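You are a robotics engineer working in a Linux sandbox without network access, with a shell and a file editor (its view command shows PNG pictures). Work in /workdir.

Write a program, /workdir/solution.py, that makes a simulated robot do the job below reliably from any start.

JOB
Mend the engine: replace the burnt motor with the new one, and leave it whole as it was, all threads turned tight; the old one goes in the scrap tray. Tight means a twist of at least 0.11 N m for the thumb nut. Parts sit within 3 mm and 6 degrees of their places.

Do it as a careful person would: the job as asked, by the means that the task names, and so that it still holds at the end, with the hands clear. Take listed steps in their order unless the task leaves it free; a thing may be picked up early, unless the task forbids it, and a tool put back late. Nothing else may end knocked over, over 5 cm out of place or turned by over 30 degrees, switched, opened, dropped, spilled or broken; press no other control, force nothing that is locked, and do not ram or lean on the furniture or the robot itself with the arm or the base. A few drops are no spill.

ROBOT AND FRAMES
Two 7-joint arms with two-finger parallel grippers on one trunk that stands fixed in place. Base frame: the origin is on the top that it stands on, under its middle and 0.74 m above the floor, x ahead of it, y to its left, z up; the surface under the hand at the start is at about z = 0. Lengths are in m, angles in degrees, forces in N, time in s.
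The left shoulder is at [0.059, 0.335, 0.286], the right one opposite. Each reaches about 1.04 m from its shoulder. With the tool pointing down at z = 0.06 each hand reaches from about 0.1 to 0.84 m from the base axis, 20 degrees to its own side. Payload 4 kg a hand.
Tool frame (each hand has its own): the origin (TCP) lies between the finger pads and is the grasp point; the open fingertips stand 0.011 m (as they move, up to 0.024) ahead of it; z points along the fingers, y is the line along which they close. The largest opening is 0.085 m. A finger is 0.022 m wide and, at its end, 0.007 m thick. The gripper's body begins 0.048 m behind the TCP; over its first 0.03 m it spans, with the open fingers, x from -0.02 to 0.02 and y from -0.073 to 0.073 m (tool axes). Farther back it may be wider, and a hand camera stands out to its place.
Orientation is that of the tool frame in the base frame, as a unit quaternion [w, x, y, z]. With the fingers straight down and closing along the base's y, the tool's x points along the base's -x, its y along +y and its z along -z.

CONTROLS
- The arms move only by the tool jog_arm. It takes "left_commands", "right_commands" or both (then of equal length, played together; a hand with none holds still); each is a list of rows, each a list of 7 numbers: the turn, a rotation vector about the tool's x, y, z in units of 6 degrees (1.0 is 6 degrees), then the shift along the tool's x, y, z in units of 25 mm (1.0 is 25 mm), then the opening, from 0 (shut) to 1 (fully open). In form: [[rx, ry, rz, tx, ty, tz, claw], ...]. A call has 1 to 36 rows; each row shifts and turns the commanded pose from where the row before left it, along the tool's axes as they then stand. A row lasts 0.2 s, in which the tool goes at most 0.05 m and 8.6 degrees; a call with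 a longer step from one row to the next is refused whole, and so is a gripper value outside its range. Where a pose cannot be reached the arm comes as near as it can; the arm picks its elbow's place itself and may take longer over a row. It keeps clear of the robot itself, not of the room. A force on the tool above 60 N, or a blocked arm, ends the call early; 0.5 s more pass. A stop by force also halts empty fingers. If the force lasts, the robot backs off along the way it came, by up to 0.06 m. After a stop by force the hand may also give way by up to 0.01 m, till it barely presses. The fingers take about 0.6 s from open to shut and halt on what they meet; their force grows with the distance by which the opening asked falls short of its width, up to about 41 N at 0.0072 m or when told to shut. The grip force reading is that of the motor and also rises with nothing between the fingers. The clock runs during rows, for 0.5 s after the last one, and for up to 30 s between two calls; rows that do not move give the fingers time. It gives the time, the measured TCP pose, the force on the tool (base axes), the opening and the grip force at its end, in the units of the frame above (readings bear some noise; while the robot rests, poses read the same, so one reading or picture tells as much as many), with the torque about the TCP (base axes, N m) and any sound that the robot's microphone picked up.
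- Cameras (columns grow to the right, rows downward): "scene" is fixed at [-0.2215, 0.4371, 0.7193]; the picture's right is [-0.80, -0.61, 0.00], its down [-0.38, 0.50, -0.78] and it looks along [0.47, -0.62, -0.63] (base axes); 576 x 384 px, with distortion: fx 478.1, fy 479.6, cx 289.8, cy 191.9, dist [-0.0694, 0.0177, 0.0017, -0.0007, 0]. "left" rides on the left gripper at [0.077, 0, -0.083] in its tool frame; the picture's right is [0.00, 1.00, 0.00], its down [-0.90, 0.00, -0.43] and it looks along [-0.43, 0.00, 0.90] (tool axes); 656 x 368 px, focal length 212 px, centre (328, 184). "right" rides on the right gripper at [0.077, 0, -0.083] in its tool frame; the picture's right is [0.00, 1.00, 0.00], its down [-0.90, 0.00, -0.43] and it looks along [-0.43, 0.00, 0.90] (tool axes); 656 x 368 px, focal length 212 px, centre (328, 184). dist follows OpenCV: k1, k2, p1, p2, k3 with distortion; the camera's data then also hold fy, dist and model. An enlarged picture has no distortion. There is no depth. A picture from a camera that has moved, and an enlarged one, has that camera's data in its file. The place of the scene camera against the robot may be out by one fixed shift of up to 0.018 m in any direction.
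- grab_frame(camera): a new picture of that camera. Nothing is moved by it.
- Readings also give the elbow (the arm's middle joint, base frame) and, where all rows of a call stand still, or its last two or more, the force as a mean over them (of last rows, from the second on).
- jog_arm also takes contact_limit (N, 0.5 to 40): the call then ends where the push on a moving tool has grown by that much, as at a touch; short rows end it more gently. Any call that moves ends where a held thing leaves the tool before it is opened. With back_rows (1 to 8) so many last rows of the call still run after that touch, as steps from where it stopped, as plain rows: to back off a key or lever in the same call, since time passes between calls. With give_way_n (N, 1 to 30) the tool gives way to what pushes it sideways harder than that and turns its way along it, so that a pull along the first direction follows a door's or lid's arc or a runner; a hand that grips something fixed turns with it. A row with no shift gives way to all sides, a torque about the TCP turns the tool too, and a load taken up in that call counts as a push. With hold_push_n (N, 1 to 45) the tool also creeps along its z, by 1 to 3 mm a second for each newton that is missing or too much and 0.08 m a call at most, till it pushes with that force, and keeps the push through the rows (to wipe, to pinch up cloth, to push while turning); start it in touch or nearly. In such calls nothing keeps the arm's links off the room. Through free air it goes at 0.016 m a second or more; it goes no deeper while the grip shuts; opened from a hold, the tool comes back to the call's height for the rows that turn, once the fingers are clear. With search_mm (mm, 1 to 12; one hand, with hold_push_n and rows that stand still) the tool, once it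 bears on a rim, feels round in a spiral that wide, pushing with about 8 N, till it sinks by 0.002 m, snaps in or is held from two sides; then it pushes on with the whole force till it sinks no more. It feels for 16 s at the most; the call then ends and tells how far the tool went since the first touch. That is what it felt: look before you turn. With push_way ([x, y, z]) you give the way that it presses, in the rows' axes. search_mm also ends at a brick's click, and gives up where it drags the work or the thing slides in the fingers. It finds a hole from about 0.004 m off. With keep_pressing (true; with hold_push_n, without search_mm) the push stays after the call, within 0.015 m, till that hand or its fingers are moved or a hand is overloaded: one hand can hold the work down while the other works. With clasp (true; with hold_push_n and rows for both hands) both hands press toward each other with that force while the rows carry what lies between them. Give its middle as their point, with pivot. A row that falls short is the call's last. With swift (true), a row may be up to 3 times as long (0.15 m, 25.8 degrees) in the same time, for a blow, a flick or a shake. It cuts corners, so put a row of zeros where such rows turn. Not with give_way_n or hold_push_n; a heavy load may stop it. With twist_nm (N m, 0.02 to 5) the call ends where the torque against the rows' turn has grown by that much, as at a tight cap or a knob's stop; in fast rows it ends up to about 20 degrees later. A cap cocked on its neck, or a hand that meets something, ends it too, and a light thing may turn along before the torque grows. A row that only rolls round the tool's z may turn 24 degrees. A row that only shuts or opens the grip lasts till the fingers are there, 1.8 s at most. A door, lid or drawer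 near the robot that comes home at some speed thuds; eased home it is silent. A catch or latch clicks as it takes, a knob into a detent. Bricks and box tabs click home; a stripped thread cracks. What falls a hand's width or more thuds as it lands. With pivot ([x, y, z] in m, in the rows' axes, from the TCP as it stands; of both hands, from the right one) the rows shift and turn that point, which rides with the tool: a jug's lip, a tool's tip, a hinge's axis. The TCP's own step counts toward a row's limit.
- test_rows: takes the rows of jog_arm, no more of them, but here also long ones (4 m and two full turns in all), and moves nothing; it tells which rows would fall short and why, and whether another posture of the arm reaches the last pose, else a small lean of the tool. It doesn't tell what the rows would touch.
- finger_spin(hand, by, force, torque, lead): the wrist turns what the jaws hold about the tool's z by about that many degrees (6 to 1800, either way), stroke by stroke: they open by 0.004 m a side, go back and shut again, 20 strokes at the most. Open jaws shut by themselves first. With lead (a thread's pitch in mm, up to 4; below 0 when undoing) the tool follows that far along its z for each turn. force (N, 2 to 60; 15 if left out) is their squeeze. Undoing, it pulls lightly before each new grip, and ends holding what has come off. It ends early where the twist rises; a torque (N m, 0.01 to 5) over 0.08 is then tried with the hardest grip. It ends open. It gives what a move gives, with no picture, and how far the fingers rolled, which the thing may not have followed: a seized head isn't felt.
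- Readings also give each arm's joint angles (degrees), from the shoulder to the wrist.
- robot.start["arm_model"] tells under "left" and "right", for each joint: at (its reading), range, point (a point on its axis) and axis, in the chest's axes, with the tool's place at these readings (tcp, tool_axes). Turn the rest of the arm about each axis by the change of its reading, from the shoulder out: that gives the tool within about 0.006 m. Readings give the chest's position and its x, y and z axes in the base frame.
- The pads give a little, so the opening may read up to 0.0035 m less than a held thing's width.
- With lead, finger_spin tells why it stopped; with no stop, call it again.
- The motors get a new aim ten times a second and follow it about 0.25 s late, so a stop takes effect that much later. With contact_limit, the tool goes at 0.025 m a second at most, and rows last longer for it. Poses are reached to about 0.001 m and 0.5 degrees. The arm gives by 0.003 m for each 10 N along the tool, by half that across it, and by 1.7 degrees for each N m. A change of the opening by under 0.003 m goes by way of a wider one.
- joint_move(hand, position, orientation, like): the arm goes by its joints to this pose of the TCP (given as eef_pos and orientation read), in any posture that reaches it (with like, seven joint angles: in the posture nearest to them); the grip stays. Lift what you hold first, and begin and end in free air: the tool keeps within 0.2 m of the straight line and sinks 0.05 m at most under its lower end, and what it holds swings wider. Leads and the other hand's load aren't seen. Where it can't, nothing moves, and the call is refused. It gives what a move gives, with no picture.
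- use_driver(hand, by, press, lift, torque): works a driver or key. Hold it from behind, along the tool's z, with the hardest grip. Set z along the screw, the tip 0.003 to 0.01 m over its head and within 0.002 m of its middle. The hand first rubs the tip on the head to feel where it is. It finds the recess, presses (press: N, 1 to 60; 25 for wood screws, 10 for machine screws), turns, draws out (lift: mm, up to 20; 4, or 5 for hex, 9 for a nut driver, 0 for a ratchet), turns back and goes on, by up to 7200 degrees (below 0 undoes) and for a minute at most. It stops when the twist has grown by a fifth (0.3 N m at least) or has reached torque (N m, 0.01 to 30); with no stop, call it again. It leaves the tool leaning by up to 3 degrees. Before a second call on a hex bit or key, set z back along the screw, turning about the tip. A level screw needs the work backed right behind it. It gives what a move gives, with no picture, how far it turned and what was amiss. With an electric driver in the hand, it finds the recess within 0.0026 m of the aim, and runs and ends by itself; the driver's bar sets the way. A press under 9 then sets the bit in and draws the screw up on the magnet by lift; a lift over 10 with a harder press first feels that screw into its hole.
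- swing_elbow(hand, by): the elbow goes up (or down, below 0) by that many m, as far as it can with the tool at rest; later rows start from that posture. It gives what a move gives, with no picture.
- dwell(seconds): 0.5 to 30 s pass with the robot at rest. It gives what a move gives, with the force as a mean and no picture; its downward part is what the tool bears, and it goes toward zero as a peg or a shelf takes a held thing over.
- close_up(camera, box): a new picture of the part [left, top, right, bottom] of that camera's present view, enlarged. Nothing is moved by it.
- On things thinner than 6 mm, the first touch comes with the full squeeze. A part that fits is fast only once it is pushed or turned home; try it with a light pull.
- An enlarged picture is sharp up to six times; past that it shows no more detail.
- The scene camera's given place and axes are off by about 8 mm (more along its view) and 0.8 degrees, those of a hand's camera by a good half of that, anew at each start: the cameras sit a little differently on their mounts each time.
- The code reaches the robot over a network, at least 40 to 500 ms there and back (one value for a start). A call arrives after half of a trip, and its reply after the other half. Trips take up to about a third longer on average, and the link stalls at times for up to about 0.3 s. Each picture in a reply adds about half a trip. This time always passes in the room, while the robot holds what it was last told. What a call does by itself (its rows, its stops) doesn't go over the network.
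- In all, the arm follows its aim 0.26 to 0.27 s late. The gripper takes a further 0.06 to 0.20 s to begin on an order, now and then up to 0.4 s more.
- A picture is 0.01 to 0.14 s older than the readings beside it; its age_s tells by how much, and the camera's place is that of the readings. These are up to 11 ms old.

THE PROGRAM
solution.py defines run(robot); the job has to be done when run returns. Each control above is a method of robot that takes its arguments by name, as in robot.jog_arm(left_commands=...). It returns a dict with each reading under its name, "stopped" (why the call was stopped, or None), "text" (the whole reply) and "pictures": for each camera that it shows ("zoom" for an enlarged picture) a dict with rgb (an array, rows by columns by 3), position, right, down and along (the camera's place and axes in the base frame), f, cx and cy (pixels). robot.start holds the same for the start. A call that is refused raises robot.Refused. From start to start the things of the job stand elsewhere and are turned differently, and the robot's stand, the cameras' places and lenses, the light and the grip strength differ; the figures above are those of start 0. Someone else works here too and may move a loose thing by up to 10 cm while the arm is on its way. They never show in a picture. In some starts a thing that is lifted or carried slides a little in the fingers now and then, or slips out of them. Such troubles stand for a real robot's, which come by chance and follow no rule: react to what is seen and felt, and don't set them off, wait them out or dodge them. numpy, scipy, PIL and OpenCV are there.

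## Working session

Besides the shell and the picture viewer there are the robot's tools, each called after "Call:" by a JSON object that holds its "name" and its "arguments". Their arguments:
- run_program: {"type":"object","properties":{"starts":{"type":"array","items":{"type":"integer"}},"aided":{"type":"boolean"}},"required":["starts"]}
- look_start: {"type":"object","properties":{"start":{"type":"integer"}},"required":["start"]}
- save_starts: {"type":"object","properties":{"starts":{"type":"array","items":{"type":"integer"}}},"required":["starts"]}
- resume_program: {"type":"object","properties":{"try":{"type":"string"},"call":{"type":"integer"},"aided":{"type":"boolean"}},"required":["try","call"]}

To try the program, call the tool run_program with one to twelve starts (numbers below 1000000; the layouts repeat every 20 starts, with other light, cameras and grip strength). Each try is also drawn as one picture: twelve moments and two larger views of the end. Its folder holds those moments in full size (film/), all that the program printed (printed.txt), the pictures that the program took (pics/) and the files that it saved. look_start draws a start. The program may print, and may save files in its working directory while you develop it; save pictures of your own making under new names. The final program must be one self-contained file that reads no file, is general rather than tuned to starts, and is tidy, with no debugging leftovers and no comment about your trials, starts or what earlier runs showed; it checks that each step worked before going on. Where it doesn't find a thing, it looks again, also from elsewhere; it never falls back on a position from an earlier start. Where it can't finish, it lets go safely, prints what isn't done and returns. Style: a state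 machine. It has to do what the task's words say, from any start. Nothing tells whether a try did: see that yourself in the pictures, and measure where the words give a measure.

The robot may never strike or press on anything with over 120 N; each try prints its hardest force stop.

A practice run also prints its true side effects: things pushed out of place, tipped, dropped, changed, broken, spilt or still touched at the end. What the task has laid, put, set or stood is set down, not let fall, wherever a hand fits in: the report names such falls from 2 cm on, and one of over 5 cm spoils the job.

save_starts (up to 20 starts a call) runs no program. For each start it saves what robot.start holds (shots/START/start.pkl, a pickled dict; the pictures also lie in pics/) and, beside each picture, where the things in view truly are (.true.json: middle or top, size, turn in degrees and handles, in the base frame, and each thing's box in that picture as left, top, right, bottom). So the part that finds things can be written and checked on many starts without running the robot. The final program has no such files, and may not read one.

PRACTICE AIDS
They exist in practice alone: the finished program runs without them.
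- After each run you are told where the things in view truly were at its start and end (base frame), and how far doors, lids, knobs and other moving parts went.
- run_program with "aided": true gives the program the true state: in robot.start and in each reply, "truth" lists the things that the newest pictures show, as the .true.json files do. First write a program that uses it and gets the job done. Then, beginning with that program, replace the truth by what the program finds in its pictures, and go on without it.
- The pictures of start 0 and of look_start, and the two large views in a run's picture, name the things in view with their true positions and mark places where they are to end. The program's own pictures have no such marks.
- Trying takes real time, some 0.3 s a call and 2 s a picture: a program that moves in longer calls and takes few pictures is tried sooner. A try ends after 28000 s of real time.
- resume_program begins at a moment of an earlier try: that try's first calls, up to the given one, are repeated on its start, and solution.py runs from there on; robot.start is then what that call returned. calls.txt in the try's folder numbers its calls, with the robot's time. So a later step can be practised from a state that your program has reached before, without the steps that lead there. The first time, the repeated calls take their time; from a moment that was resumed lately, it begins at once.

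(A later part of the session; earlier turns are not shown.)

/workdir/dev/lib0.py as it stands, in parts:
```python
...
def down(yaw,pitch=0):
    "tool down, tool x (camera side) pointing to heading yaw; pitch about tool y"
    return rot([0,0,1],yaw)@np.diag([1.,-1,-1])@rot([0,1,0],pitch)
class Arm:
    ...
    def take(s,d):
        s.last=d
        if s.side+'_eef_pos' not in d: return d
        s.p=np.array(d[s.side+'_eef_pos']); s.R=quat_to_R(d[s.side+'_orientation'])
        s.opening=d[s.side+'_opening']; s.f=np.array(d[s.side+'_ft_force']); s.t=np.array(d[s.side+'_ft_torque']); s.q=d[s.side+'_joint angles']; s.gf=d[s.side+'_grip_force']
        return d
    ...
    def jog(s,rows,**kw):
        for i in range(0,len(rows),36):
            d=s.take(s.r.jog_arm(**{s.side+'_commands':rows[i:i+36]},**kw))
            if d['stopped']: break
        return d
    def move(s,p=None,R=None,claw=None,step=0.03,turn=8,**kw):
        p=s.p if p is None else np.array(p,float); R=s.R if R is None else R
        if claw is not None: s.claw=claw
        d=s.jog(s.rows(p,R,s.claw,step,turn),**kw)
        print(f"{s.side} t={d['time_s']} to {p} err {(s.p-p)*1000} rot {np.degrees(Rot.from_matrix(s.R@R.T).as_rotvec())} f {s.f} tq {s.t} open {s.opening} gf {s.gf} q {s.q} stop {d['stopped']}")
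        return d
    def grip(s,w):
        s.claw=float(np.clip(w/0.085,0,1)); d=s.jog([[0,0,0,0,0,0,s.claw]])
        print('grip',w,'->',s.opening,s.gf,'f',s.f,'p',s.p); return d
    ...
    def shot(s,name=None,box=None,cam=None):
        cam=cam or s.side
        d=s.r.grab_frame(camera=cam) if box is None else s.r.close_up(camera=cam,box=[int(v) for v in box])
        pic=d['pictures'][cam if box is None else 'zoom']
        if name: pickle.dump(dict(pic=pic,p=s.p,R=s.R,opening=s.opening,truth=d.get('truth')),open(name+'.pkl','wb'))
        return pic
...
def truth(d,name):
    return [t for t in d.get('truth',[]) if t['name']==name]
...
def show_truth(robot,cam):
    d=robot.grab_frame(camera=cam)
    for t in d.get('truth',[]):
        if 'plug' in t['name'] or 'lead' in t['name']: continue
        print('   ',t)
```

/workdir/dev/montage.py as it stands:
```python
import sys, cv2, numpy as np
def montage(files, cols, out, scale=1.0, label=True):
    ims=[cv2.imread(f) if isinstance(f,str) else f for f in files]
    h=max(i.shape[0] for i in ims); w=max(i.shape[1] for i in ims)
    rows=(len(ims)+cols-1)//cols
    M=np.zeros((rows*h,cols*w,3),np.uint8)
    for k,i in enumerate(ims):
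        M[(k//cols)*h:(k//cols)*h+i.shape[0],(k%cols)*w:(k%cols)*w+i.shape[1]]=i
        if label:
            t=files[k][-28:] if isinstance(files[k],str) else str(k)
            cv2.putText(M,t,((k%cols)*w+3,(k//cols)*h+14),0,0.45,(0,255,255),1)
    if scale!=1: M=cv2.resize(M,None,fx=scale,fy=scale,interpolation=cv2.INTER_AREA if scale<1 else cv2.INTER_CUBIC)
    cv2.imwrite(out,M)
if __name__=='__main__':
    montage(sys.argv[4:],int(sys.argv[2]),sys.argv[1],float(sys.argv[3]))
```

Call:
{"name": "run_program", "arguments": {"starts": [19], "aided": true}}

```text
start 19: the program ran to its end; ended at 359 s after 23 calls; force stops 0; side effects: engine nut1 is still touched; picture: runs/004_start19/film.png
truly, at the start (base frame, m): new motor middle [0.147, 0.247, 0.022], turned 109.0 degrees; engine body middle [0.18, 0.052, 0.085], turned -90.0 degrees; thumb nut middle [0.18, 0.067, 0.114], turned -90.0 degrees; thumb nut middle [0.18, -0.029, 0.114], turned -90.0 degrees; scrap tray inside top [0.18, -0.13, 0.013], turned -90.0 degrees; engine leaflet middle [0.41, 0.05, 0.133], turned -89.0 degrees; scrap tray middle [0.18, -0.13, 0.019], turned -90.0 degrees; engine chassis middle [0.18, 0.05, 0.062], turned -90.0 degrees; service board middle [0.18, 0.05, 0.011], turned -90.0 degrees
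truly, at the end (base frame, m): new motor middle [0.147, 0.247, 0.022], turned 109.0 degrees; engine body middle [0.18, 0.051, 0.085], turned -90.0 degrees; thumb nut middle [0.18, 0.066, 0.114], turned -90.0 degrees; thumb nut middle [0.18, -0.029, 0.125], turned -89.0 degrees; scrap tray inside top [0.18, -0.13, 0.013], turned -90.0 degrees; engine chassis middle [0.18, 0.049, 0.062], turned -90.0 degrees; service board middle [0.18, 0.05, 0.011], turned -90.0 degrees; scrap tray middle [0.18, -0.13, 0.019], turned -90.0 degrees; engine leaflet middle [0.41, 0.05, 0.133], turned -89.0 degrees; purple lead middle [0.301, -0.588, 0.003]; green lead middle [0.301, -0.694, 0.003]; purple plug middle [0.426, -0.615, 0.007], turned -90.0 degrees; green plug middle [0.426, -0.667, 0.007], turned -90.0 degrees; purple plug middle [0.426, -0.561, 0.007], turned -90.0 degrees; blue lead middle [0.301, -0.482, 0.003]; green plug middle [0.427, -0.721, 0.007], turned -90.0 degrees
me': 'thumb nut', 'centre': [0.18, 0.067, 0.114], 'size': [0.022, 0.022, 0.016], 'yaw': -90.0, 'tilt': 0, 'foot_top_z': [0.106, 0.122]}, {'name': 'thumb nut', 'centre': [0.18, -0.029, 0.116], 'size': [0.022, 0.022, 0.016], 'yaw': -90.0, 'tilt': 0, 'foot_top_z': [0.108, 0.124]}]
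  TEXT: fingers rolled: -360.0 | strokes: 5
191.1 [ 0.1796 -0.0295  0.1346] 0.0325 0.1 [-0.7 -0.2 -0.4] [0.   0.   0.02] [-71.7, -33.8, -122.2, 112.3, -35.2, 54.0, 57.6] {'stopped': None, 'time_s': 191.1, 'fingers rolled': -360.0, 'strokes': 5}
[{'name': 'thumb nut', 'centre': [0.18, 0.067, 0.114], 'size': [0.022, 0.022, 0.016], 'yaw': -90.0, 'tilt': 0, 'foot_top_z': [0.106, 0.122]}, {'name': 'thumb nut', 'centre': [0.18, -0.029, 0.116], 'size': [0.022, 0.022, 0.016], 'yaw': -89.0, 'tilt': 0, 'foot_top_z': [0.108, 0.124]}]
  TEXT: fingers rolled: -360.0 | strokes: 5
246.8 [ 0.1798 -0.0292  0.1354] 0.0325 0.0 [-0.1  0.4  0.6] [ 0.02  0.02 -0.02] [-72.2, -33.9, -122.0, 112.1, -35.8, 55.0, 58.6] {'stopped': None, 'time_s': 246.8, 'fingers rolled': -360.0, 'strokes': 5}
[{'name': 'thumb nut', 'centre': [0.18, 0.066, 0.114], 'size': [0.022, 0.022, 0.016], 'yaw': -90.0, 'tilt': 0, 'foot_top_z': [0.106, 0.122]}, {'name': 'thumb nut', 'centre': [0.18, -0.03, 0.117], 'size': [0.022, 0.022, 0.016], 'yaw': -90.0, 'tilt': 0, 'foot_top_z': [0.109, 0.125]}]
  TEXT: fingers rolled: -360.0 | strokes: 5
303.7 [ 0.1807 -0.0293  0.1366] 0.0329 0.0 [-0.1  1.   0. ] [-0.02 -0.01  0.05] [-72.4, -33.7, -121.7, 112.3, -36.4, 55.1, 59.7] {'stopped': None, 'time_s': 303.7, 'fingers rolled': -360.0, 'strokes': 5}
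[{'name': 'thumb nut', 'centre': [0.18, 0.066, 0.114], 'size': [0.022, 0.022, 0.016], 'yaw': -90.0, 'tilt': 0, 'foot_top_z': [0.106, 0.122]}, {'name': 'thumb nut', 'centre': [0.18, -0.03, 0.118], 'size': [0.022, 0.022, 0.016], 'yaw': -90.0, 'tilt': 0, 'foot_top_z': [0.11, 0.126]}]
  TEXT: fingers rolled: -360.0 | strokes: 5 | stopped: it has come off its thread and is still held
358.1 [ 0.1801 -0.0289  0.1434] 0.0219 37.7 [ 0.   0.3 -0.2] [-0.01  0.02  0.05] [-71.4, -32.7, -120.6, 112.6, -36.1, 55.1, 59.6] {'stopped': 'it has come off its thread and is still held', 'time_s': 358.1, 'fingers rolled': -360.0, 'strokes': 5}
[{'name': 'thumb nut', 'centre': [0.18, 0.066, 0.114], 'size': [0.022, 0.022, 0.016], 'yaw': -90.0, 'tilt': 0, 'foot_top_z': [0.106, 0.122]}, {'name': 'thumb nut', 'centre': [0.18, -0.029, 0.125], 'size': [0.022, 0.022, 0.016], 'yaw': -89.0, 'tilt': 0, 'foot_top_z': [0.117, 0.133]}]
```

```bash
cd /workdir; cat runs/004_start19/printed.txt | cut -c1-500; cat runs/004_start19/calls.txt
```

```text
right t=2.3 to [ 0.42 -0.3   0.38] err [-1.2  0.5  2.5] rot [ 0.2292 -0.1146  0.    ] f [ 0.  -0.3  1.3] tq [ 0.    0.03 -0.03] open 0.0851 gf 0.1 q [-5.7, 6.6, -11.8, 85.7, 1.2, 87.7, 174.0] stop None
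right t=6.0 to [ 0.3  -0.62  0.38] err [ 1.9 -1.1 -1.2] rot [0.1404 0.081  0.0929] f [-0.9 -0.7 -0.6] tq [0.01 0.01 0.01] open 0.0851 gf 0.0 q [-102.6, 31.4, -89.7, 82.0, 31.5, 96.7, 167.1] stop None
left t=8.2 to [0.25 0.12 0.36] err [-0.2  1.5  1.2] rot [ 0.1726 -0.3188  0.1687] f [ 0.7 -0.2  0.1] tq [ 0.02  0.03 -0.03] open 0.0852 gf 0.1 q [-34.8, -11.2, -67.1, 99.1, -10.0, 85.2, 128.7] stop None
left t=11.0 to [ 0.18  -0.029  0.2  ] err [-3.2 -2.2  0.5] rot [-0.1621  0.1621  0.1621] f [-0.1  0.6  0.6] tq [ 0.02 -0.02 -0.01] open 0.0399 gf 0.1 q [-58.4, -43.0, -92.5, 106.6, -44.8, 76.3, 68.1] stop None
left t=12.1 to [ 0.18  -0.029  0.145] err [1.9 0.2 0.7] rot [-0.1621  0.1621  0.    ] f [ 0.3  0.5 -0.2] tq [0.03 0.06 0.01] open 0.0399 gf 0.1 q [-63.9, -42.1, -104.2, 111.7, -46.2, 64.9, 69.0] stop None
left t=13.8 to [ 0.18   -0.029   0.1335] err [ 0.5 -0.5  0.4] rot [ 0.1621 -0.      0.    ] f [0.1 1.1 0.3] tq [ 0.02  0.   -0.02] open 0.0399 gf 0.1 q [-64.8, -42.2, -107.1, 112.4, -46.2, 62.3, 68.2] stop None
left t=14.8 to [ 0.18   -0.029   0.1335] err [ 0.2 -0.6 -0.5] rot [ 0.081 -0.081 -0.081] f [-1.2 -0.3 -0.1] tq [0.01 0.   0.  ] open 0.0399 gf 0.1 q [-64.8, -42.2, -107.2, 112.5, -46.4, 62.2, 68.3] stop None
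grip 0.018 -> 0.0221 15.1 f [-0.3 -1.4 -0.3] p [ 0.1799 -0.0296  0.1331]
  TEXT: fingers rolled: -360.0 | strokes: 7
87.3 [ 0.1798 -0.0292  0.1334] 0.0335 0.1 [ 1.1 -0.4 -0.5] [-0.03  0.01  0.02] [-72.8, -32.3, -124.6, 113.4, -34.1, 51.6, 116.3] {'stopped': None, 'time_s': 87.3, 'fingers rolled': -360.0, 'strokes': 7}
[{'name': 'thumb nut', 'centre': [0.18, 0.067, 0.114], 'size': [0.022, 0.022, 0.016], 'yaw': -90.0, 'tilt': 0, 'foot_top_z': [0.106, 0.122]}, {'name': 'thumb nut', 'centre': [0.18, -0.029, 0.115], 'size': [0.022, 0.022, 0.016], 'yaw': -90.0, 'tilt': 0, 'foot_top_z': [0.107, 0.123]}]
  TEXT: fingers rolled: -360.0 | strokes: 5
143.7 [ 0.1791 -0.0297  0.1342] 0.0325 0.1 [-0.8 -0.7 -0.3] [ 0.01 -0.05 -0.01] [-79.7, -28.5, -136.0, 113.1, -25.9, 48.4, 108.0] {'stopped': None, 'time_s': 143.7, 'fingers rolled': -360.0, 'strokes': 5}
[{'name': 'thumb nut', 'centre': [0.18, 0.067, 0.114], 'size': [0.022, 0.022, 0.016], 'yaw': -90.0, 'tilt': 0, 'foot_top_z': [0.106, 0.122]}, {'name': 'thumb nut', 'centre': [0.18, -0.029, 0.116], 'size': [0.022, 0.022, 0.016], 'yaw': -90.0, 'tilt': 0, 'foot_top_z': [0.108, 0.124]}]
  TEXT: fingers rolled: -360.0 | strokes: 5
191.1 [ 0.1796 -0.0295  0.1346] 0.0325 0.1 [-0.7 -0.2 -0.4] [0.   0.   0.02] [-71.7, -33.8, -122.2, 112.3, -35.2, 54.0, 57.6] {'stopped': None, 'time_s': 191.1, 'fingers rolled': -360.0, 'strokes': 5}
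[{'name': 'thumb nut', 'centre': [0.18, 0.067, 0.114], 'size': [0.022, 0.022, 0.016], 'yaw': -90.0, 'tilt': 0, 'foot_top_z': [0.106, 0.122]}, {'name': 'thumb nut', 'centre': [0.18, -0.029, 0.116], 'size': [0.022, 0.022, 0.016], 'yaw': -89.0, 'tilt': 0, 'foot_top_z': [0.108, 0.124]}]
  TEXT: fingers rolled: -360.0 | strokes: 5
246.8 [ 0.1798 -0.0292  0.1354] 0.0325 0.0 [-0.1  0.4  0.6] [ 0.02  0.02 -0.02] [-72.2, -33.9, -122.0, 112.1, -35.8, 55.0, 58.6] {'stopped': None, 'time_s': 246.8, 'fingers rolled': -360.0, 'strokes': 5}
[{'name': 'thumb nut', 'centre': [0.18, 0.066, 0.114], 'size': [0.022, 0.022, 0.016], 'yaw': -90.0, 'tilt': 0, 'foot_top_z': [0.106, 0.122]}, {'name': 'thumb nut', 'centre': [0.18, -0.03, 0.117], 'size': [0.022, 0.022, 0.016], 'yaw': -90.0, 'tilt': 0, 'foot_top_z': [0.109, 0.125]}]
  TEXT: fingers rolled: -360.0 | strokes: 5
303.7 [ 0.1807 -0.0293  0.1366] 0.0329 0.0 [-0.1  1.   0. ] [-0.02 -0.01  0.05] [-72.4, -33.7, -121.7, 112.3, -36.4, 55.1, 59.7] {'stopped': None, 'time_s': 303.7, 'fingers rolled': -360.0, 'strokes': 5}
[{'name': 'thumb nut', 'centre': [0.18, 0.066, 0.114], 'size': [0.022, 0.022, 0.016], 'yaw': -90.0, 'tilt': 0, 'foot_top_z': [0.106, 0.122]}, {'name': 'thumb nut', 'centre': [0.18, -0.03, 0.118], 'size': [0.022, 0.022, 0.016], 'yaw': -90.0, 'tilt': 0, 'foot_top_z': [0.11, 0.126]}]
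  TEXT: fingers rolled: -360.0 | strokes: 5 | stopped: it has come off its thread and is still held
358.1 [ 0.1801 -0.0289  0.1434] 0.0219 37.7 [ 0.   0.3 -0.2] [-0.01  0.02  0.05] [-71.4, -32.7, -120.6, 112.6, -36.1, 55.1, 59.6] {'stopped': 'it has come off its thread and is still held', 'time_s': 358.1, 'fingers rolled': -360.0, 'strokes': 5}
[{'name': 'thumb nut', 'centre': [0.18, 0.066, 0.114], 'size': [0.022, 0.022, 0.016], 'yaw': -90.0, 'tilt': 0, 'foot_top_z': [0.106, 0.122]}, {'name': 'thumb nut', 'centre': [0.18, -0.029, 0.125], 'size': [0.022, 0.022, 0.016], 'yaw': -89.0, 'tilt': 0, 'foot_top_z': [0.117, 0.133]}]
1 2.3 s jog_arm
2 6.0 s jog_arm
3 8.2 s jog_arm
4 11.0 s jog_arm
5 12.1 s jog_arm
6 12.4 s grab_frame
7 13.8 s jog_arm
8 14.8 s jog_arm
9 16.1 s jog_arm
10 16.4 s grab_frame
11 87.3 s finger_spin
12 87.6 s grab_frame
13 143.7 s finger_spin
14 144.0 s grab_frame
15 191.1 s finger_spin
16 191.3 s grab_frame
17 246.8 s finger_spin
18 247.1 s grab_frame
19 303.7 s finger_spin
20 304.0 s grab_frame
21 358.1 s finger_spin
22 358.4 s grab_frame
23 358.8 s close_up
```

```bash
cd /workdir; cat > dev/ortho.py <<'E'
import sys,json,pickle,numpy as np,cv2
def loadpic(f):
    d=json.load(open(f.replace('.png','.json')))
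    d={k:(np.array(v) if isinstance(v,list) else v) for k,v in d.items()}
    d['rgb']=cv2.imread(f)[:,:,::-1].copy(); return d
def proj(pic,P):
    d=np.array(P,float)-pic['position']; z=d@pic['along']
    x=(d@pic['right'])/z; y=(d@pic['down'])/z
    if 'dist' in pic:
        k1,k2,p1,p2,k3=pic['dist']; r2=x*x+y*y; s=1+k1*r2+k2*r2*r2+k3*r2**3
        x,y=x*s+2*p1*x*y+p2*(r2+2*x*x), y*s+p1*(r2+2*y*y)+2*p2*x*y
    uv=np.stack([pic['cx']+pic['f']*x,pic['cy']+pic.get('fy',pic['f'])*y],-1)
    uv[z<=0]=-1e4
    return uv
def ortho(pic,z,x0,x1,y0,y1,res,grid=0.1):
    X,Y=np.meshgrid(np.arange(x1,x0,-res),np.arange(y1,y0,-res),indexing='ij')
    uv=proj(pic,np.stack([X,Y,np.full_like(X,z)],-1)).astype(np.float32)
    im=cv2.remap(pic['rgb'][:,:,::-1],uv[...,0]-.5,uv[...,1]-.5,cv2.INTER_LINEAR)
    if grid:
        for x in np.arange(np.ceil(x0/grid)*grid,x1,grid):
            r=int(round((x1-x)/res)); im[r:r+1,::3]=(0,255,255); cv2.putText(im,f'{x:.2f}',(0,r),0,.35,(255,255,0))
        for y in np.arange(np.ceil(y0/grid)*grid,y1,grid):
            c=int(round((y1-y)/res)); im[::3,c:c+1]=(0,255,255); cv2.putText(im,f'{y:.2f}',(c,10),0,.35,(255,255,0))
    return im
E
python3 - <<'E'
import sys; sys.path.insert(0,'/workdir/dev')
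from ortho import *
from montage import montage
ims=[ortho(loadpic(f),0,-0.2,0.75,-0.7,0.8,0.002) for f in ['runs/003_start19/pics/032_left.png','shots/2/pics/000_scene.png','shots/17/pics/000_scene.png','shots/10/pics/000_scene.png']]
montage(ims,2,'dev/m1.png')
E
```

```text
(no output)
```

View /workdir/dev/m1.png

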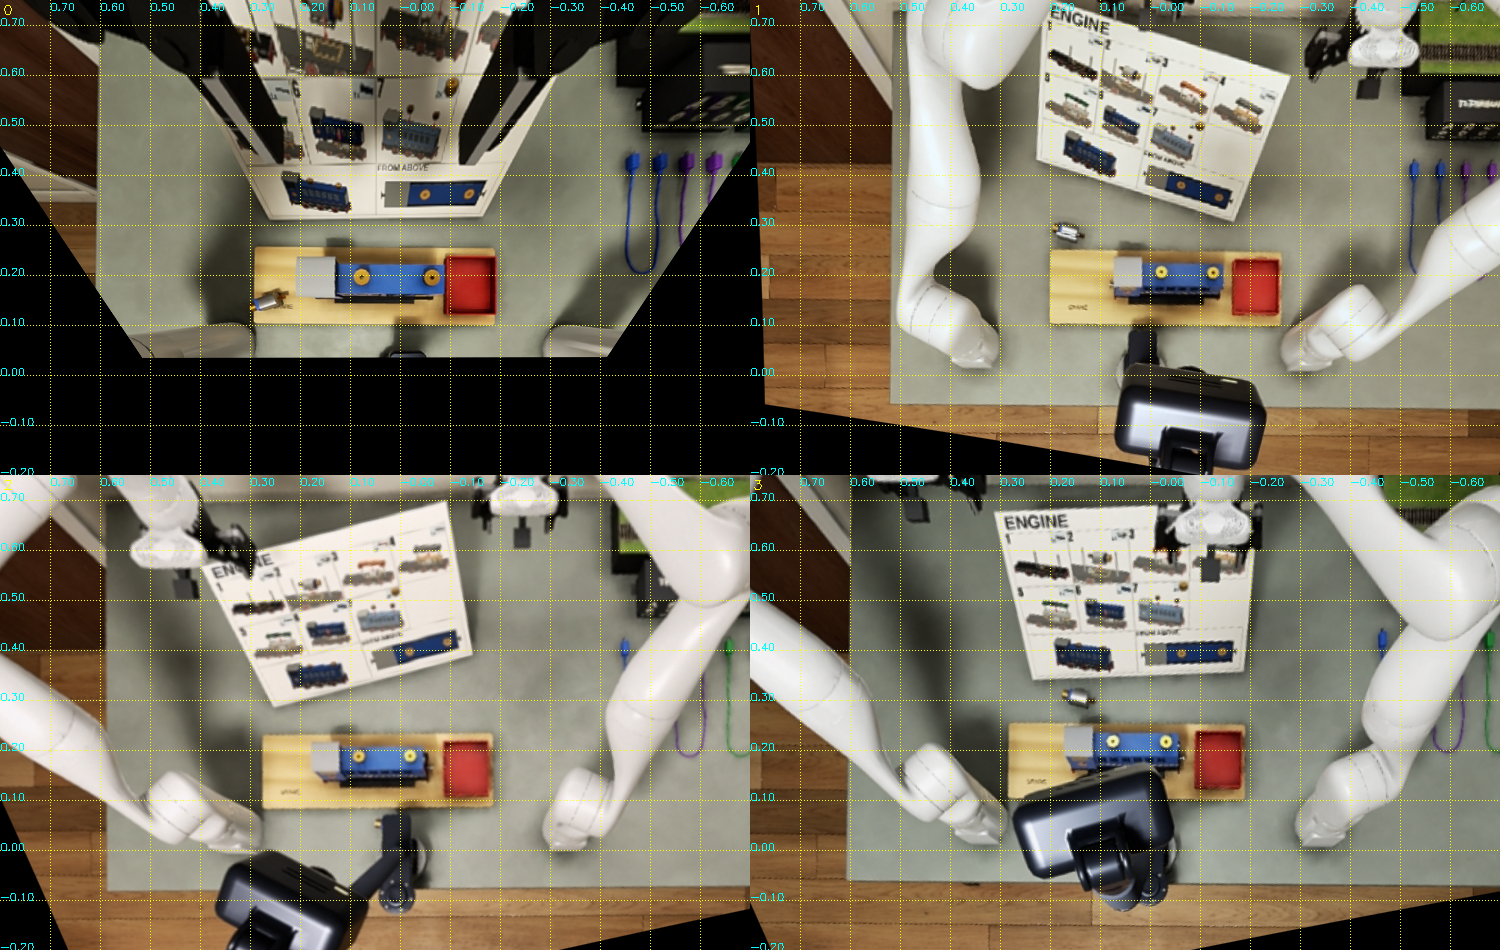

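```bash
cd /workdir; cat >> dev/lib0.py <<'E'
def still(A,n=3):
    return A.jog([[0,0,0,0,0,0,A.claw]]*n)
def state(A,tag=''):
    print(tag,'t',A.last['time_s'],'p',A.p,'rot',np.degrees(Rot.from_matrix(A.R@np.diag([1.,-1,-1])).as_rotvec()) if False else (A.R[:2,2]*57.3,round(np.degrees(np.arctan2(A.R[1,0],A.R[0,0])),1)),'f',A.f,'tq',A.t,'o',A.opening,'gf',A.gf,'q',A.q,A.last['stopped'])
def roll(A,deg,claw,lead=0,per=24,**kw):
    n=int(np.ceil(abs(deg)/per))
    return A.jog([[0,0,deg/n/6,0,0,lead*deg/360/n/25,claw]]*n,**kw)
E
cat > dev/e3.py <<'E'
def unscrew(robot,L,x,y):
    L.move([x,y,0.17],down(270),claw=0.034/0.085); still(L); state(L,'still')
    roll(L,150-L.q[6],L.claw); state(L,'rolled'); still(L); state(L,'still')
    yaw=np.degrees(np.arctan2(L.R[1,0],L.R[0,0]))
    L.move([x,y,0.1335],down(yaw),step=0.012); still(L); state(L,'down')
    L.move([x,y,0.1335],down(yaw))
    for i in range(9):
        L.grip(0.017)
        roll(L,-300,L.claw,0.8); state(L,'turned')
        if i>=5:
            still(L,4); f0=L.f.copy(); state(L,'before pull'); z0=L.p[2]
            L.jog([[0,0,0,0,0,-0.001/0.025,L.claw]]+[[0,0,0,0,0,0,L.claw]]*4); state(L,'pull')
            print(truth(robot.grab_frame(camera='left'),'thumb nut'))
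            if L.f[2]-f0[2]>-1 and i>=6: break
            L.jog([[0,0,0,0,0,0.001/0.025,L.claw]])
        L.grip(0.031)
        roll(L,300,L.claw); state(L,'back')
    L.grip(0.0)
    L.move(L.p+[0,0,0.02],step=0.004,contact_limit=3)
    L.move(L.p+[0,0,0.03])
    L.shot()
    L.move(R=down(270))
def put(robot,L,p):
    L.move([0.29,0.2,0.2],down(270)); L.move([p[0],p[1],0.2]);L.move([p[0],p[1],p[2]+0.012]); L.move([p[0],p[1],p[2]-0.004],contact_limit=2,step=0.002)
    L.grip(L.opening+0.014); L.move(L.p+[0,0,0.04],step=0.01); show_truth(robot,'left'); L.move([p[0],p[1],0.2]); L.move([0.29,0.2,0.2],down(270))
def run(robot):
    L=Arm(robot,'left'); Rr=Arm(robot,'right')
    y0=truth(robot.start,'scrap tray inside')[0]['top'][1]+0.18
    Rr.move([0.42,-0.3,0.38]); Rr.move([0.3,-0.62,0.38],down(150))
    L.take(Rr.last)
    L.move([0.25,0.12,0.36],down(200))
    unscrew(robot,L,0.18,y0-0.079)
    put(robot,L,[0.36,y0+0.32,0.1335-0.106])
    unscrew(robot,L,0.18,y0+0.017)
    put(robot,L,[0.36,y0+0.38,0.1335-0.106])
    L.move([0.18,y0,0.2],down(270),claw=0.065/0.085); show_truth(robot,'left')
    L.move([0.18,y0,0.13],down(270)); L.move([0.18,y0,0.105],down(270),contact_limit=5);  L.move([0.18,y0,0.105],down(270))
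    still(L,6); state(L,'free')
    L.grip(0); still(L,4); state(L,'gripped'); L.shot('b0')
    L.move(L.p+[0,0,0.02],step=0.004,contact_limit=10); still(L,6); state(L,'lifted')
    L.move([0.18,y0,0.195],step=0.01); still(L,6); state(L,'lifted'); L.shot('b1')
    L.move([0.29,0.2,0.2],down(270));L.move([0.44,y0+0.42,0.2]); L.move([0.44,y0+0.42,0.105-0.043+0.01]); L.move([0.44,y0+0.42,0.105-0.043-0.004],contact_limit=6,step=0.002)
    L.grip(0.065); L.move([0.44,y0+0.42,0.2]); show_truth(robot,'left'); L.move([0.29,0.2,0.2]); L.move([0.18,y0-0.03,0.2]); show_truth(robot,'left')
E
cat dev/lib0.py dev/e3.py > solution.py
```

```text
(no output)
```

Call:
{"name": "run_program", "arguments": {"starts": [19,6], "aided": true}}

```text
start 19: the program ran to its end; ended at 350 s after 162 calls; force stops 1, the hardest at 60 N; side effects: none; picture: runs/005_start19/film.png
truly, at the start (base frame, m): new motor middle [0.147, 0.247, 0.022], turned 109.0 degrees; engine body middle [0.18, 0.052, 0.085], turned -90.0 degrees; thumb nut middle [0.18, 0.067, 0.114], turned -90.0 degrees; thumb nut middle [0.18, -0.029, 0.114], turned -90.0 degrees; scrap tray inside top [0.18, -0.13, 0.013], turned -90.0 degrees; engine leaflet middle [0.41, 0.05, 0.133], turned -89.0 degrees; scrap tray middle [0.18, -0.13, 0.019], turned -90.0 degrees; engine chassis middle [0.18, 0.05, 0.062], turned -90.0 degrees; service board middle [0.18, 0.05, 0.011], turned -90.0 degrees
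truly, at the end (base frame, m): new motor middle [0.147, 0.247, 0.022], turned 109.0 degrees; engine body middle [0.192, 0.067, 0.091], turned -87.0 degrees; thumb nut middle [0.359, 0.428, 0.008], turned 180.0 degrees; scrap tray inside top [0.18, -0.13, 0.013], turned -90.0 degrees; engine chassis middle [0.186, 0.067, 0.069], turned -87.0 degrees; service board middle [0.18, 0.05, 0.011], turned -90.0 degrees; scrap tray middle [0.18, -0.13, 0.019], turned -90.0 degrees; engine leaflet middle [0.41, 0.05, 0.133], turned -89.0 degrees; purple lead middle [0.301, -0.588, 0.003]; green lead middle [0.301, -0.694, 0.003]; purple plug middle [0.426, -0.615, 0.007], turned -90.0 degrees; green plug middle [0.426, -0.667, 0.007], turned -90.0 degrees; purple plug middle [0.426, -0.561, 0.007], turned -90.0 degrees; blue lead middle [0.301, -0.482, 0.003]; green plug middle [0.427, -0.721, 0.007], turned -90.0 degrees; blue plug middle [0.426, -0.509, 0.007], turned -90.0 degrees
, 27.8, 62.1, 82.6] stop None
    {'name': 'new motor', 'centre': [0.147, 0.247, 0.022], 'size': [0.064, 0.024, 0.026], 'yaw': 109.0, 'tilt': 0, 'foot_top_z': [0.009, 0.035]}
    {'name': 'engine body', 'centre': [0.192, 0.067, 0.091], 'size': [0.206, 0.056, 0.084], 'yaw': -87.0, 'tilt': 13, 'foot_top_z': [0.037, 0.145]}
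    {'name': 'thumb nut', 'centre': [0.359, 0.428, 0.008], 'size': [0.022, 0.022, 0.016], 'yaw': 180.0, 'tilt': 0, 'foot_top_z': [0.0, 0.016]}
    {'name': 'thumb nut', 'centre': [0.361, 0.372, 0.008], 'size': [0.022, 0.022, 0.016], 'yaw': -15.0, 'tilt': 0, 'foot_top_z': [0.0, 0.016]}
    {'name': 'scrap tray inside', 'top': [0.18, -0.13, 0.013], 'size': [0.084, 0.102], 'yaw': -90.0}
    {'name': 'engine leaflet', 'centre': [0.41, 0.05, 0.133], 'size': [0.42, 0.193, 0.265], 'yaw': -89.0, 'tilt': 0, 'foot_top_z': [0.0, 0.265]}
left t=346.9 to [0.29 0.2  0.2 ] err [-0.6  2.9  1.5] rot [0.1619 0.1623 0.0002] f [0.2 0.1 0.4] tq [-0.07  0.04  0.  ] open 0.0655 gf 0.1 q [-34.5, 8.9, -69.1, 125.0, 10.6, 52.0, 49.0] stop None
left t=349.3 to [0.18 0.02 0.2 ] err [ 0.3  0.4 -0.3] rot [0. 0. 0.] f [-0.4  0.1  0.6] tq [-0.01  0.    0.01] open 0.0655 gf 0.1 q [22.5, 20.6, -59.2, 114.7, 21.6, 56.3, -2.6] stop None
    {'name': 'new motor', 'centre': [0.147, 0.247, 0.022], 'size': [0.064, 0.024, 0.026], 'yaw': 109.0, 'tilt': 0, 'foot_top_z': [0.009, 0.035]}
    {'name': 'engine body', 'centre': [0.192, 0.067, 0.091], 'size': [0.206, 0.056, 0.084], 'yaw': -87.0, 'tilt': 13, 'foot_top_z': [0.037, 0.145]}
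    {'name': 'thumb nut', 'centre': [0.359, 0.428, 0.008], 'size': [0.022, 0.022, 0.016], 'yaw': 180.0, 'tilt': 0, 'foot_top_z': [0.0, 0.016]}
    {'name': 'thumb nut', 'centre': [0.361, 0.372, 0.008], 'size': [0.022, 0.022, 0.016], 'yaw': -15.0, 'tilt': 0, 'foot_top_z': [0.0, 0.016]}
    {'name': 'scrap tray inside', 'top': [0.18, -0.13, 0.013], 'size': [0.084, 0.102], 'yaw': -90.0}
    {'name': 'engine chassis', 'centre': [0.186, 0.067, 0.069], 'size': [0.226, 0.056, 0.106], 'yaw': -87.0, 'tilt': 13, 'foot_top_z': [0.004, 0.134]}
    {'name': 'service board', 'centre': [0.18, 0.05, 0.011], 'size': [0.47, 0.15, 0.021], 'yaw': -90.0, 'tilt': 0, 'foot_top_z': [0.0, 0.021]}
    {'name': 'scrap tray', 'centre': [0.18, -0.13, 0.019], 'size': [0.092, 0.11, 0.02], 'yaw': -90.0, 'tilt': 0, 'foot_top_z': [0.009, 0.029]}
    {'name': 'engine leaflet', 'centre': [0.41, 0.05, 0.133], 'size': [0.42, 0.193, 0.265], 'yaw': -89.0, 'tilt': 0, 'foot_top_z': [0.0, 0.265]}

start 6: the program ran to its end; ended at 354 s after 167 calls; force stops 0; side effects: none; picture: runs/005_start6/film.png
truly, at the start (base frame, m): new motor middle [0.138, 0.149, 0.022], turned -74.0 degrees; engine body middle [0.18, -0.048, 0.085], turned -90.0 degrees; thumb nut middle [0.18, -0.033, 0.114], turned -90.0 degrees; thumb nut middle [0.18, -0.129, 0.114], turned -90.0 degrees; scrap tray inside top [0.18, -0.23, 0.013], turned -90.0 degrees; engine leaflet middle [0.462, -0.096, 0.133], turned -87.0 degrees; blue plug middle [0.426, -0.555, 0.007], turned -90.0 degrees; blue plug middle [0.426, -0.609, 0.007], turned -90.0 degrees; purple plug middle [0.426, -0.661, 0.007], turned -90.0 degrees; blue lead middle [0.301, -0.582, 0.003]; purple plug middle [0.426, -0.715, 0.007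], turned -90.0 degrees; purple lead middle [0.301, -0.688, 0.003]
truly, at the end (base frame, m): new motor middle [0.138, 0.149, 0.022], turned -74.0 degrees; engine body middle [0.18, -0.047, 0.085], turned -90.0 degrees; thumb nut middle [0.358, 0.328, 0.008], turned 138.0 degrees; thumb nut middle [0.36, 0.27, 0.008], turned -75.0 degrees; scrap tray inside top [0.18, -0.23, 0.013], turned -90.0 degrees; engine chassis middle [0.181, -0.049, 0.062], turned -90.0 degrees; service board middle [0.18, -0.05, 0.011], turned -90.0 degrees; engine leaflet middle [0.462, -0.096, 0.133], turned -87.0 degrees; blue lead middle [0.301, -0.582, 0.003]; purple lead middle [0.301, -0.688, 0.003]; blue plug middle [0.426, -0.609, 0.007], turned -90.0 degrees; purple plug middle [0.426, -0.661, 0.007], turned -90.0 degrees; blue plug middle [0.426, -0.555, 0.007], turned -90.0 degrees; purple plug middle [0.426, -0.715, 0.007], turned -90.0 degrees; green lead middle [0.301, -0.794, 0.003]; green plug middle [0.427, -0.767, 0.007], turned -90.0 degrees
78.5, 100.6, -169.7] stop None
grip 0.065 -> 0.0652 0.2 f [0.1 0.5 0.7] p [0.4412 0.3717 0.0589]
left t=349.9 to [0.44 0.37 0.2 ] err [-0.6 -2.3  1.1] rot [-0.1208 -0.226   0.0002] f [-0.3  0.2  0.6] tq [ 0.03 -0.01 -0.01] open 0.0652 gf 0.1 q [42.2, 69.3, 116.7, 109.8, -61.3, 106.3, -174.0] stop None
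    {'name': 'new motor', 'centre': [0.138, 0.149, 0.022], 'size': [0.064, 0.024, 0.026], 'yaw': -74.0, 'tilt': 0, 'foot_top_z': [0.009, 0.035]}
    {'name': 'engine body', 'centre': [0.18, -0.047, 0.085], 'size': [0.206, 0.056, 0.084], 'yaw': -90.0, 'tilt': 0, 'foot_top_z': [0.043, 0.127]}
    {'name': 'thumb nut', 'centre': [0.358, 0.328, 0.008], 'size': [0.022, 0.022, 0.016], 'yaw': 138.0, 'tilt': 0, 'foot_top_z': [0.0, 0.016]}
    {'name': 'thumb nut', 'centre': [0.36, 0.27, 0.008], 'size': [0.022, 0.022, 0.016], 'yaw': -75.0, 'tilt': 0, 'foot_top_z': [0.0, 0.016]}
    {'name': 'scrap tray inside', 'top': [0.18, -0.23, 0.013], 'size': [0.084, 0.102], 'yaw': -90.0}
left t=352.6 to [0.29 0.2  0.2 ] err [18.6 23.6  0.6] rot [0.0935 0.0662 0.0003] f [ 0.1 -0.4 -0.4] tq [-0.05  0.05  0.  ] open 0.0652 gf 0.2 q [67.9, 77.8, 138.5, 127.0, -47.6, 117.4, -175.4] stop None
left t=353.5 to [ 0.18 -0.08  0.2 ] err [127.8 301.5   0.6] rot [0. 0. 0.] f [-0.5 -0.5  0. ] tq [ 0.01  0.04 -0.02] open 0.0652 gf 0.0 q [68.2, 78.0, 138.6, 127.0, -47.5, 117.7, -175.7] stop None
    {'name': 'new motor', 'centre': [0.138, 0.149, 0.022], 'size': [0.064, 0.024, 0.026], 'yaw': -74.0, 'tilt': 0, 'foot_top_z': [0.009, 0.035]}
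    {'name': 'engine body', 'centre': [0.18, -0.047, 0.085], 'size': [0.206, 0.056, 0.084], 'yaw': -90.0, 'tilt': 0, 'foot_top_z': [0.043, 0.127]}
    {'name': 'thumb nut', 'centre': [0.358, 0.328, 0.008], 'size': [0.022, 0.022, 0.016], 'yaw': 138.0, 'tilt': 0, 'foot_top_z': [0.0, 0.016]}
    {'name': 'thumb nut', 'centre': [0.36, 0.27, 0.008], 'size': [0.022, 0.022, 0.016], 'yaw': -75.0, 'tilt': 0, 'foot_top_z': [0.0, 0.016]}
    {'name': 'scrap tray inside', 'top': [0.18, -0.23, 0.013], 'size': [0.084, 0.102], 'yaw': -90.0}
    {'name': 'engine chassis', 'centre': [0.181, -0.049, 0.062], 'size': [0.226, 0.056, 0.106], 'yaw': -90.0, 'tilt': 0, 'foot_top_z': [0.009, 0.115]}
    {'name': 'service board', 'centre': [0.18, -0.05, 0.011], 'size': [0.47, 0.15, 0.021], 'yaw': -90.0, 'tilt': 0, 'foot_top_z': [0.0, 0.021]}
    {'name': 'engine leaflet', 'centre': [0.462, -0.096, 0.133], 'size': [0.42, 0.193, 0.265], 'yaw': -87.0, 'tilt': 0, 'foot_top_z': [0.0, 0.265]}
```

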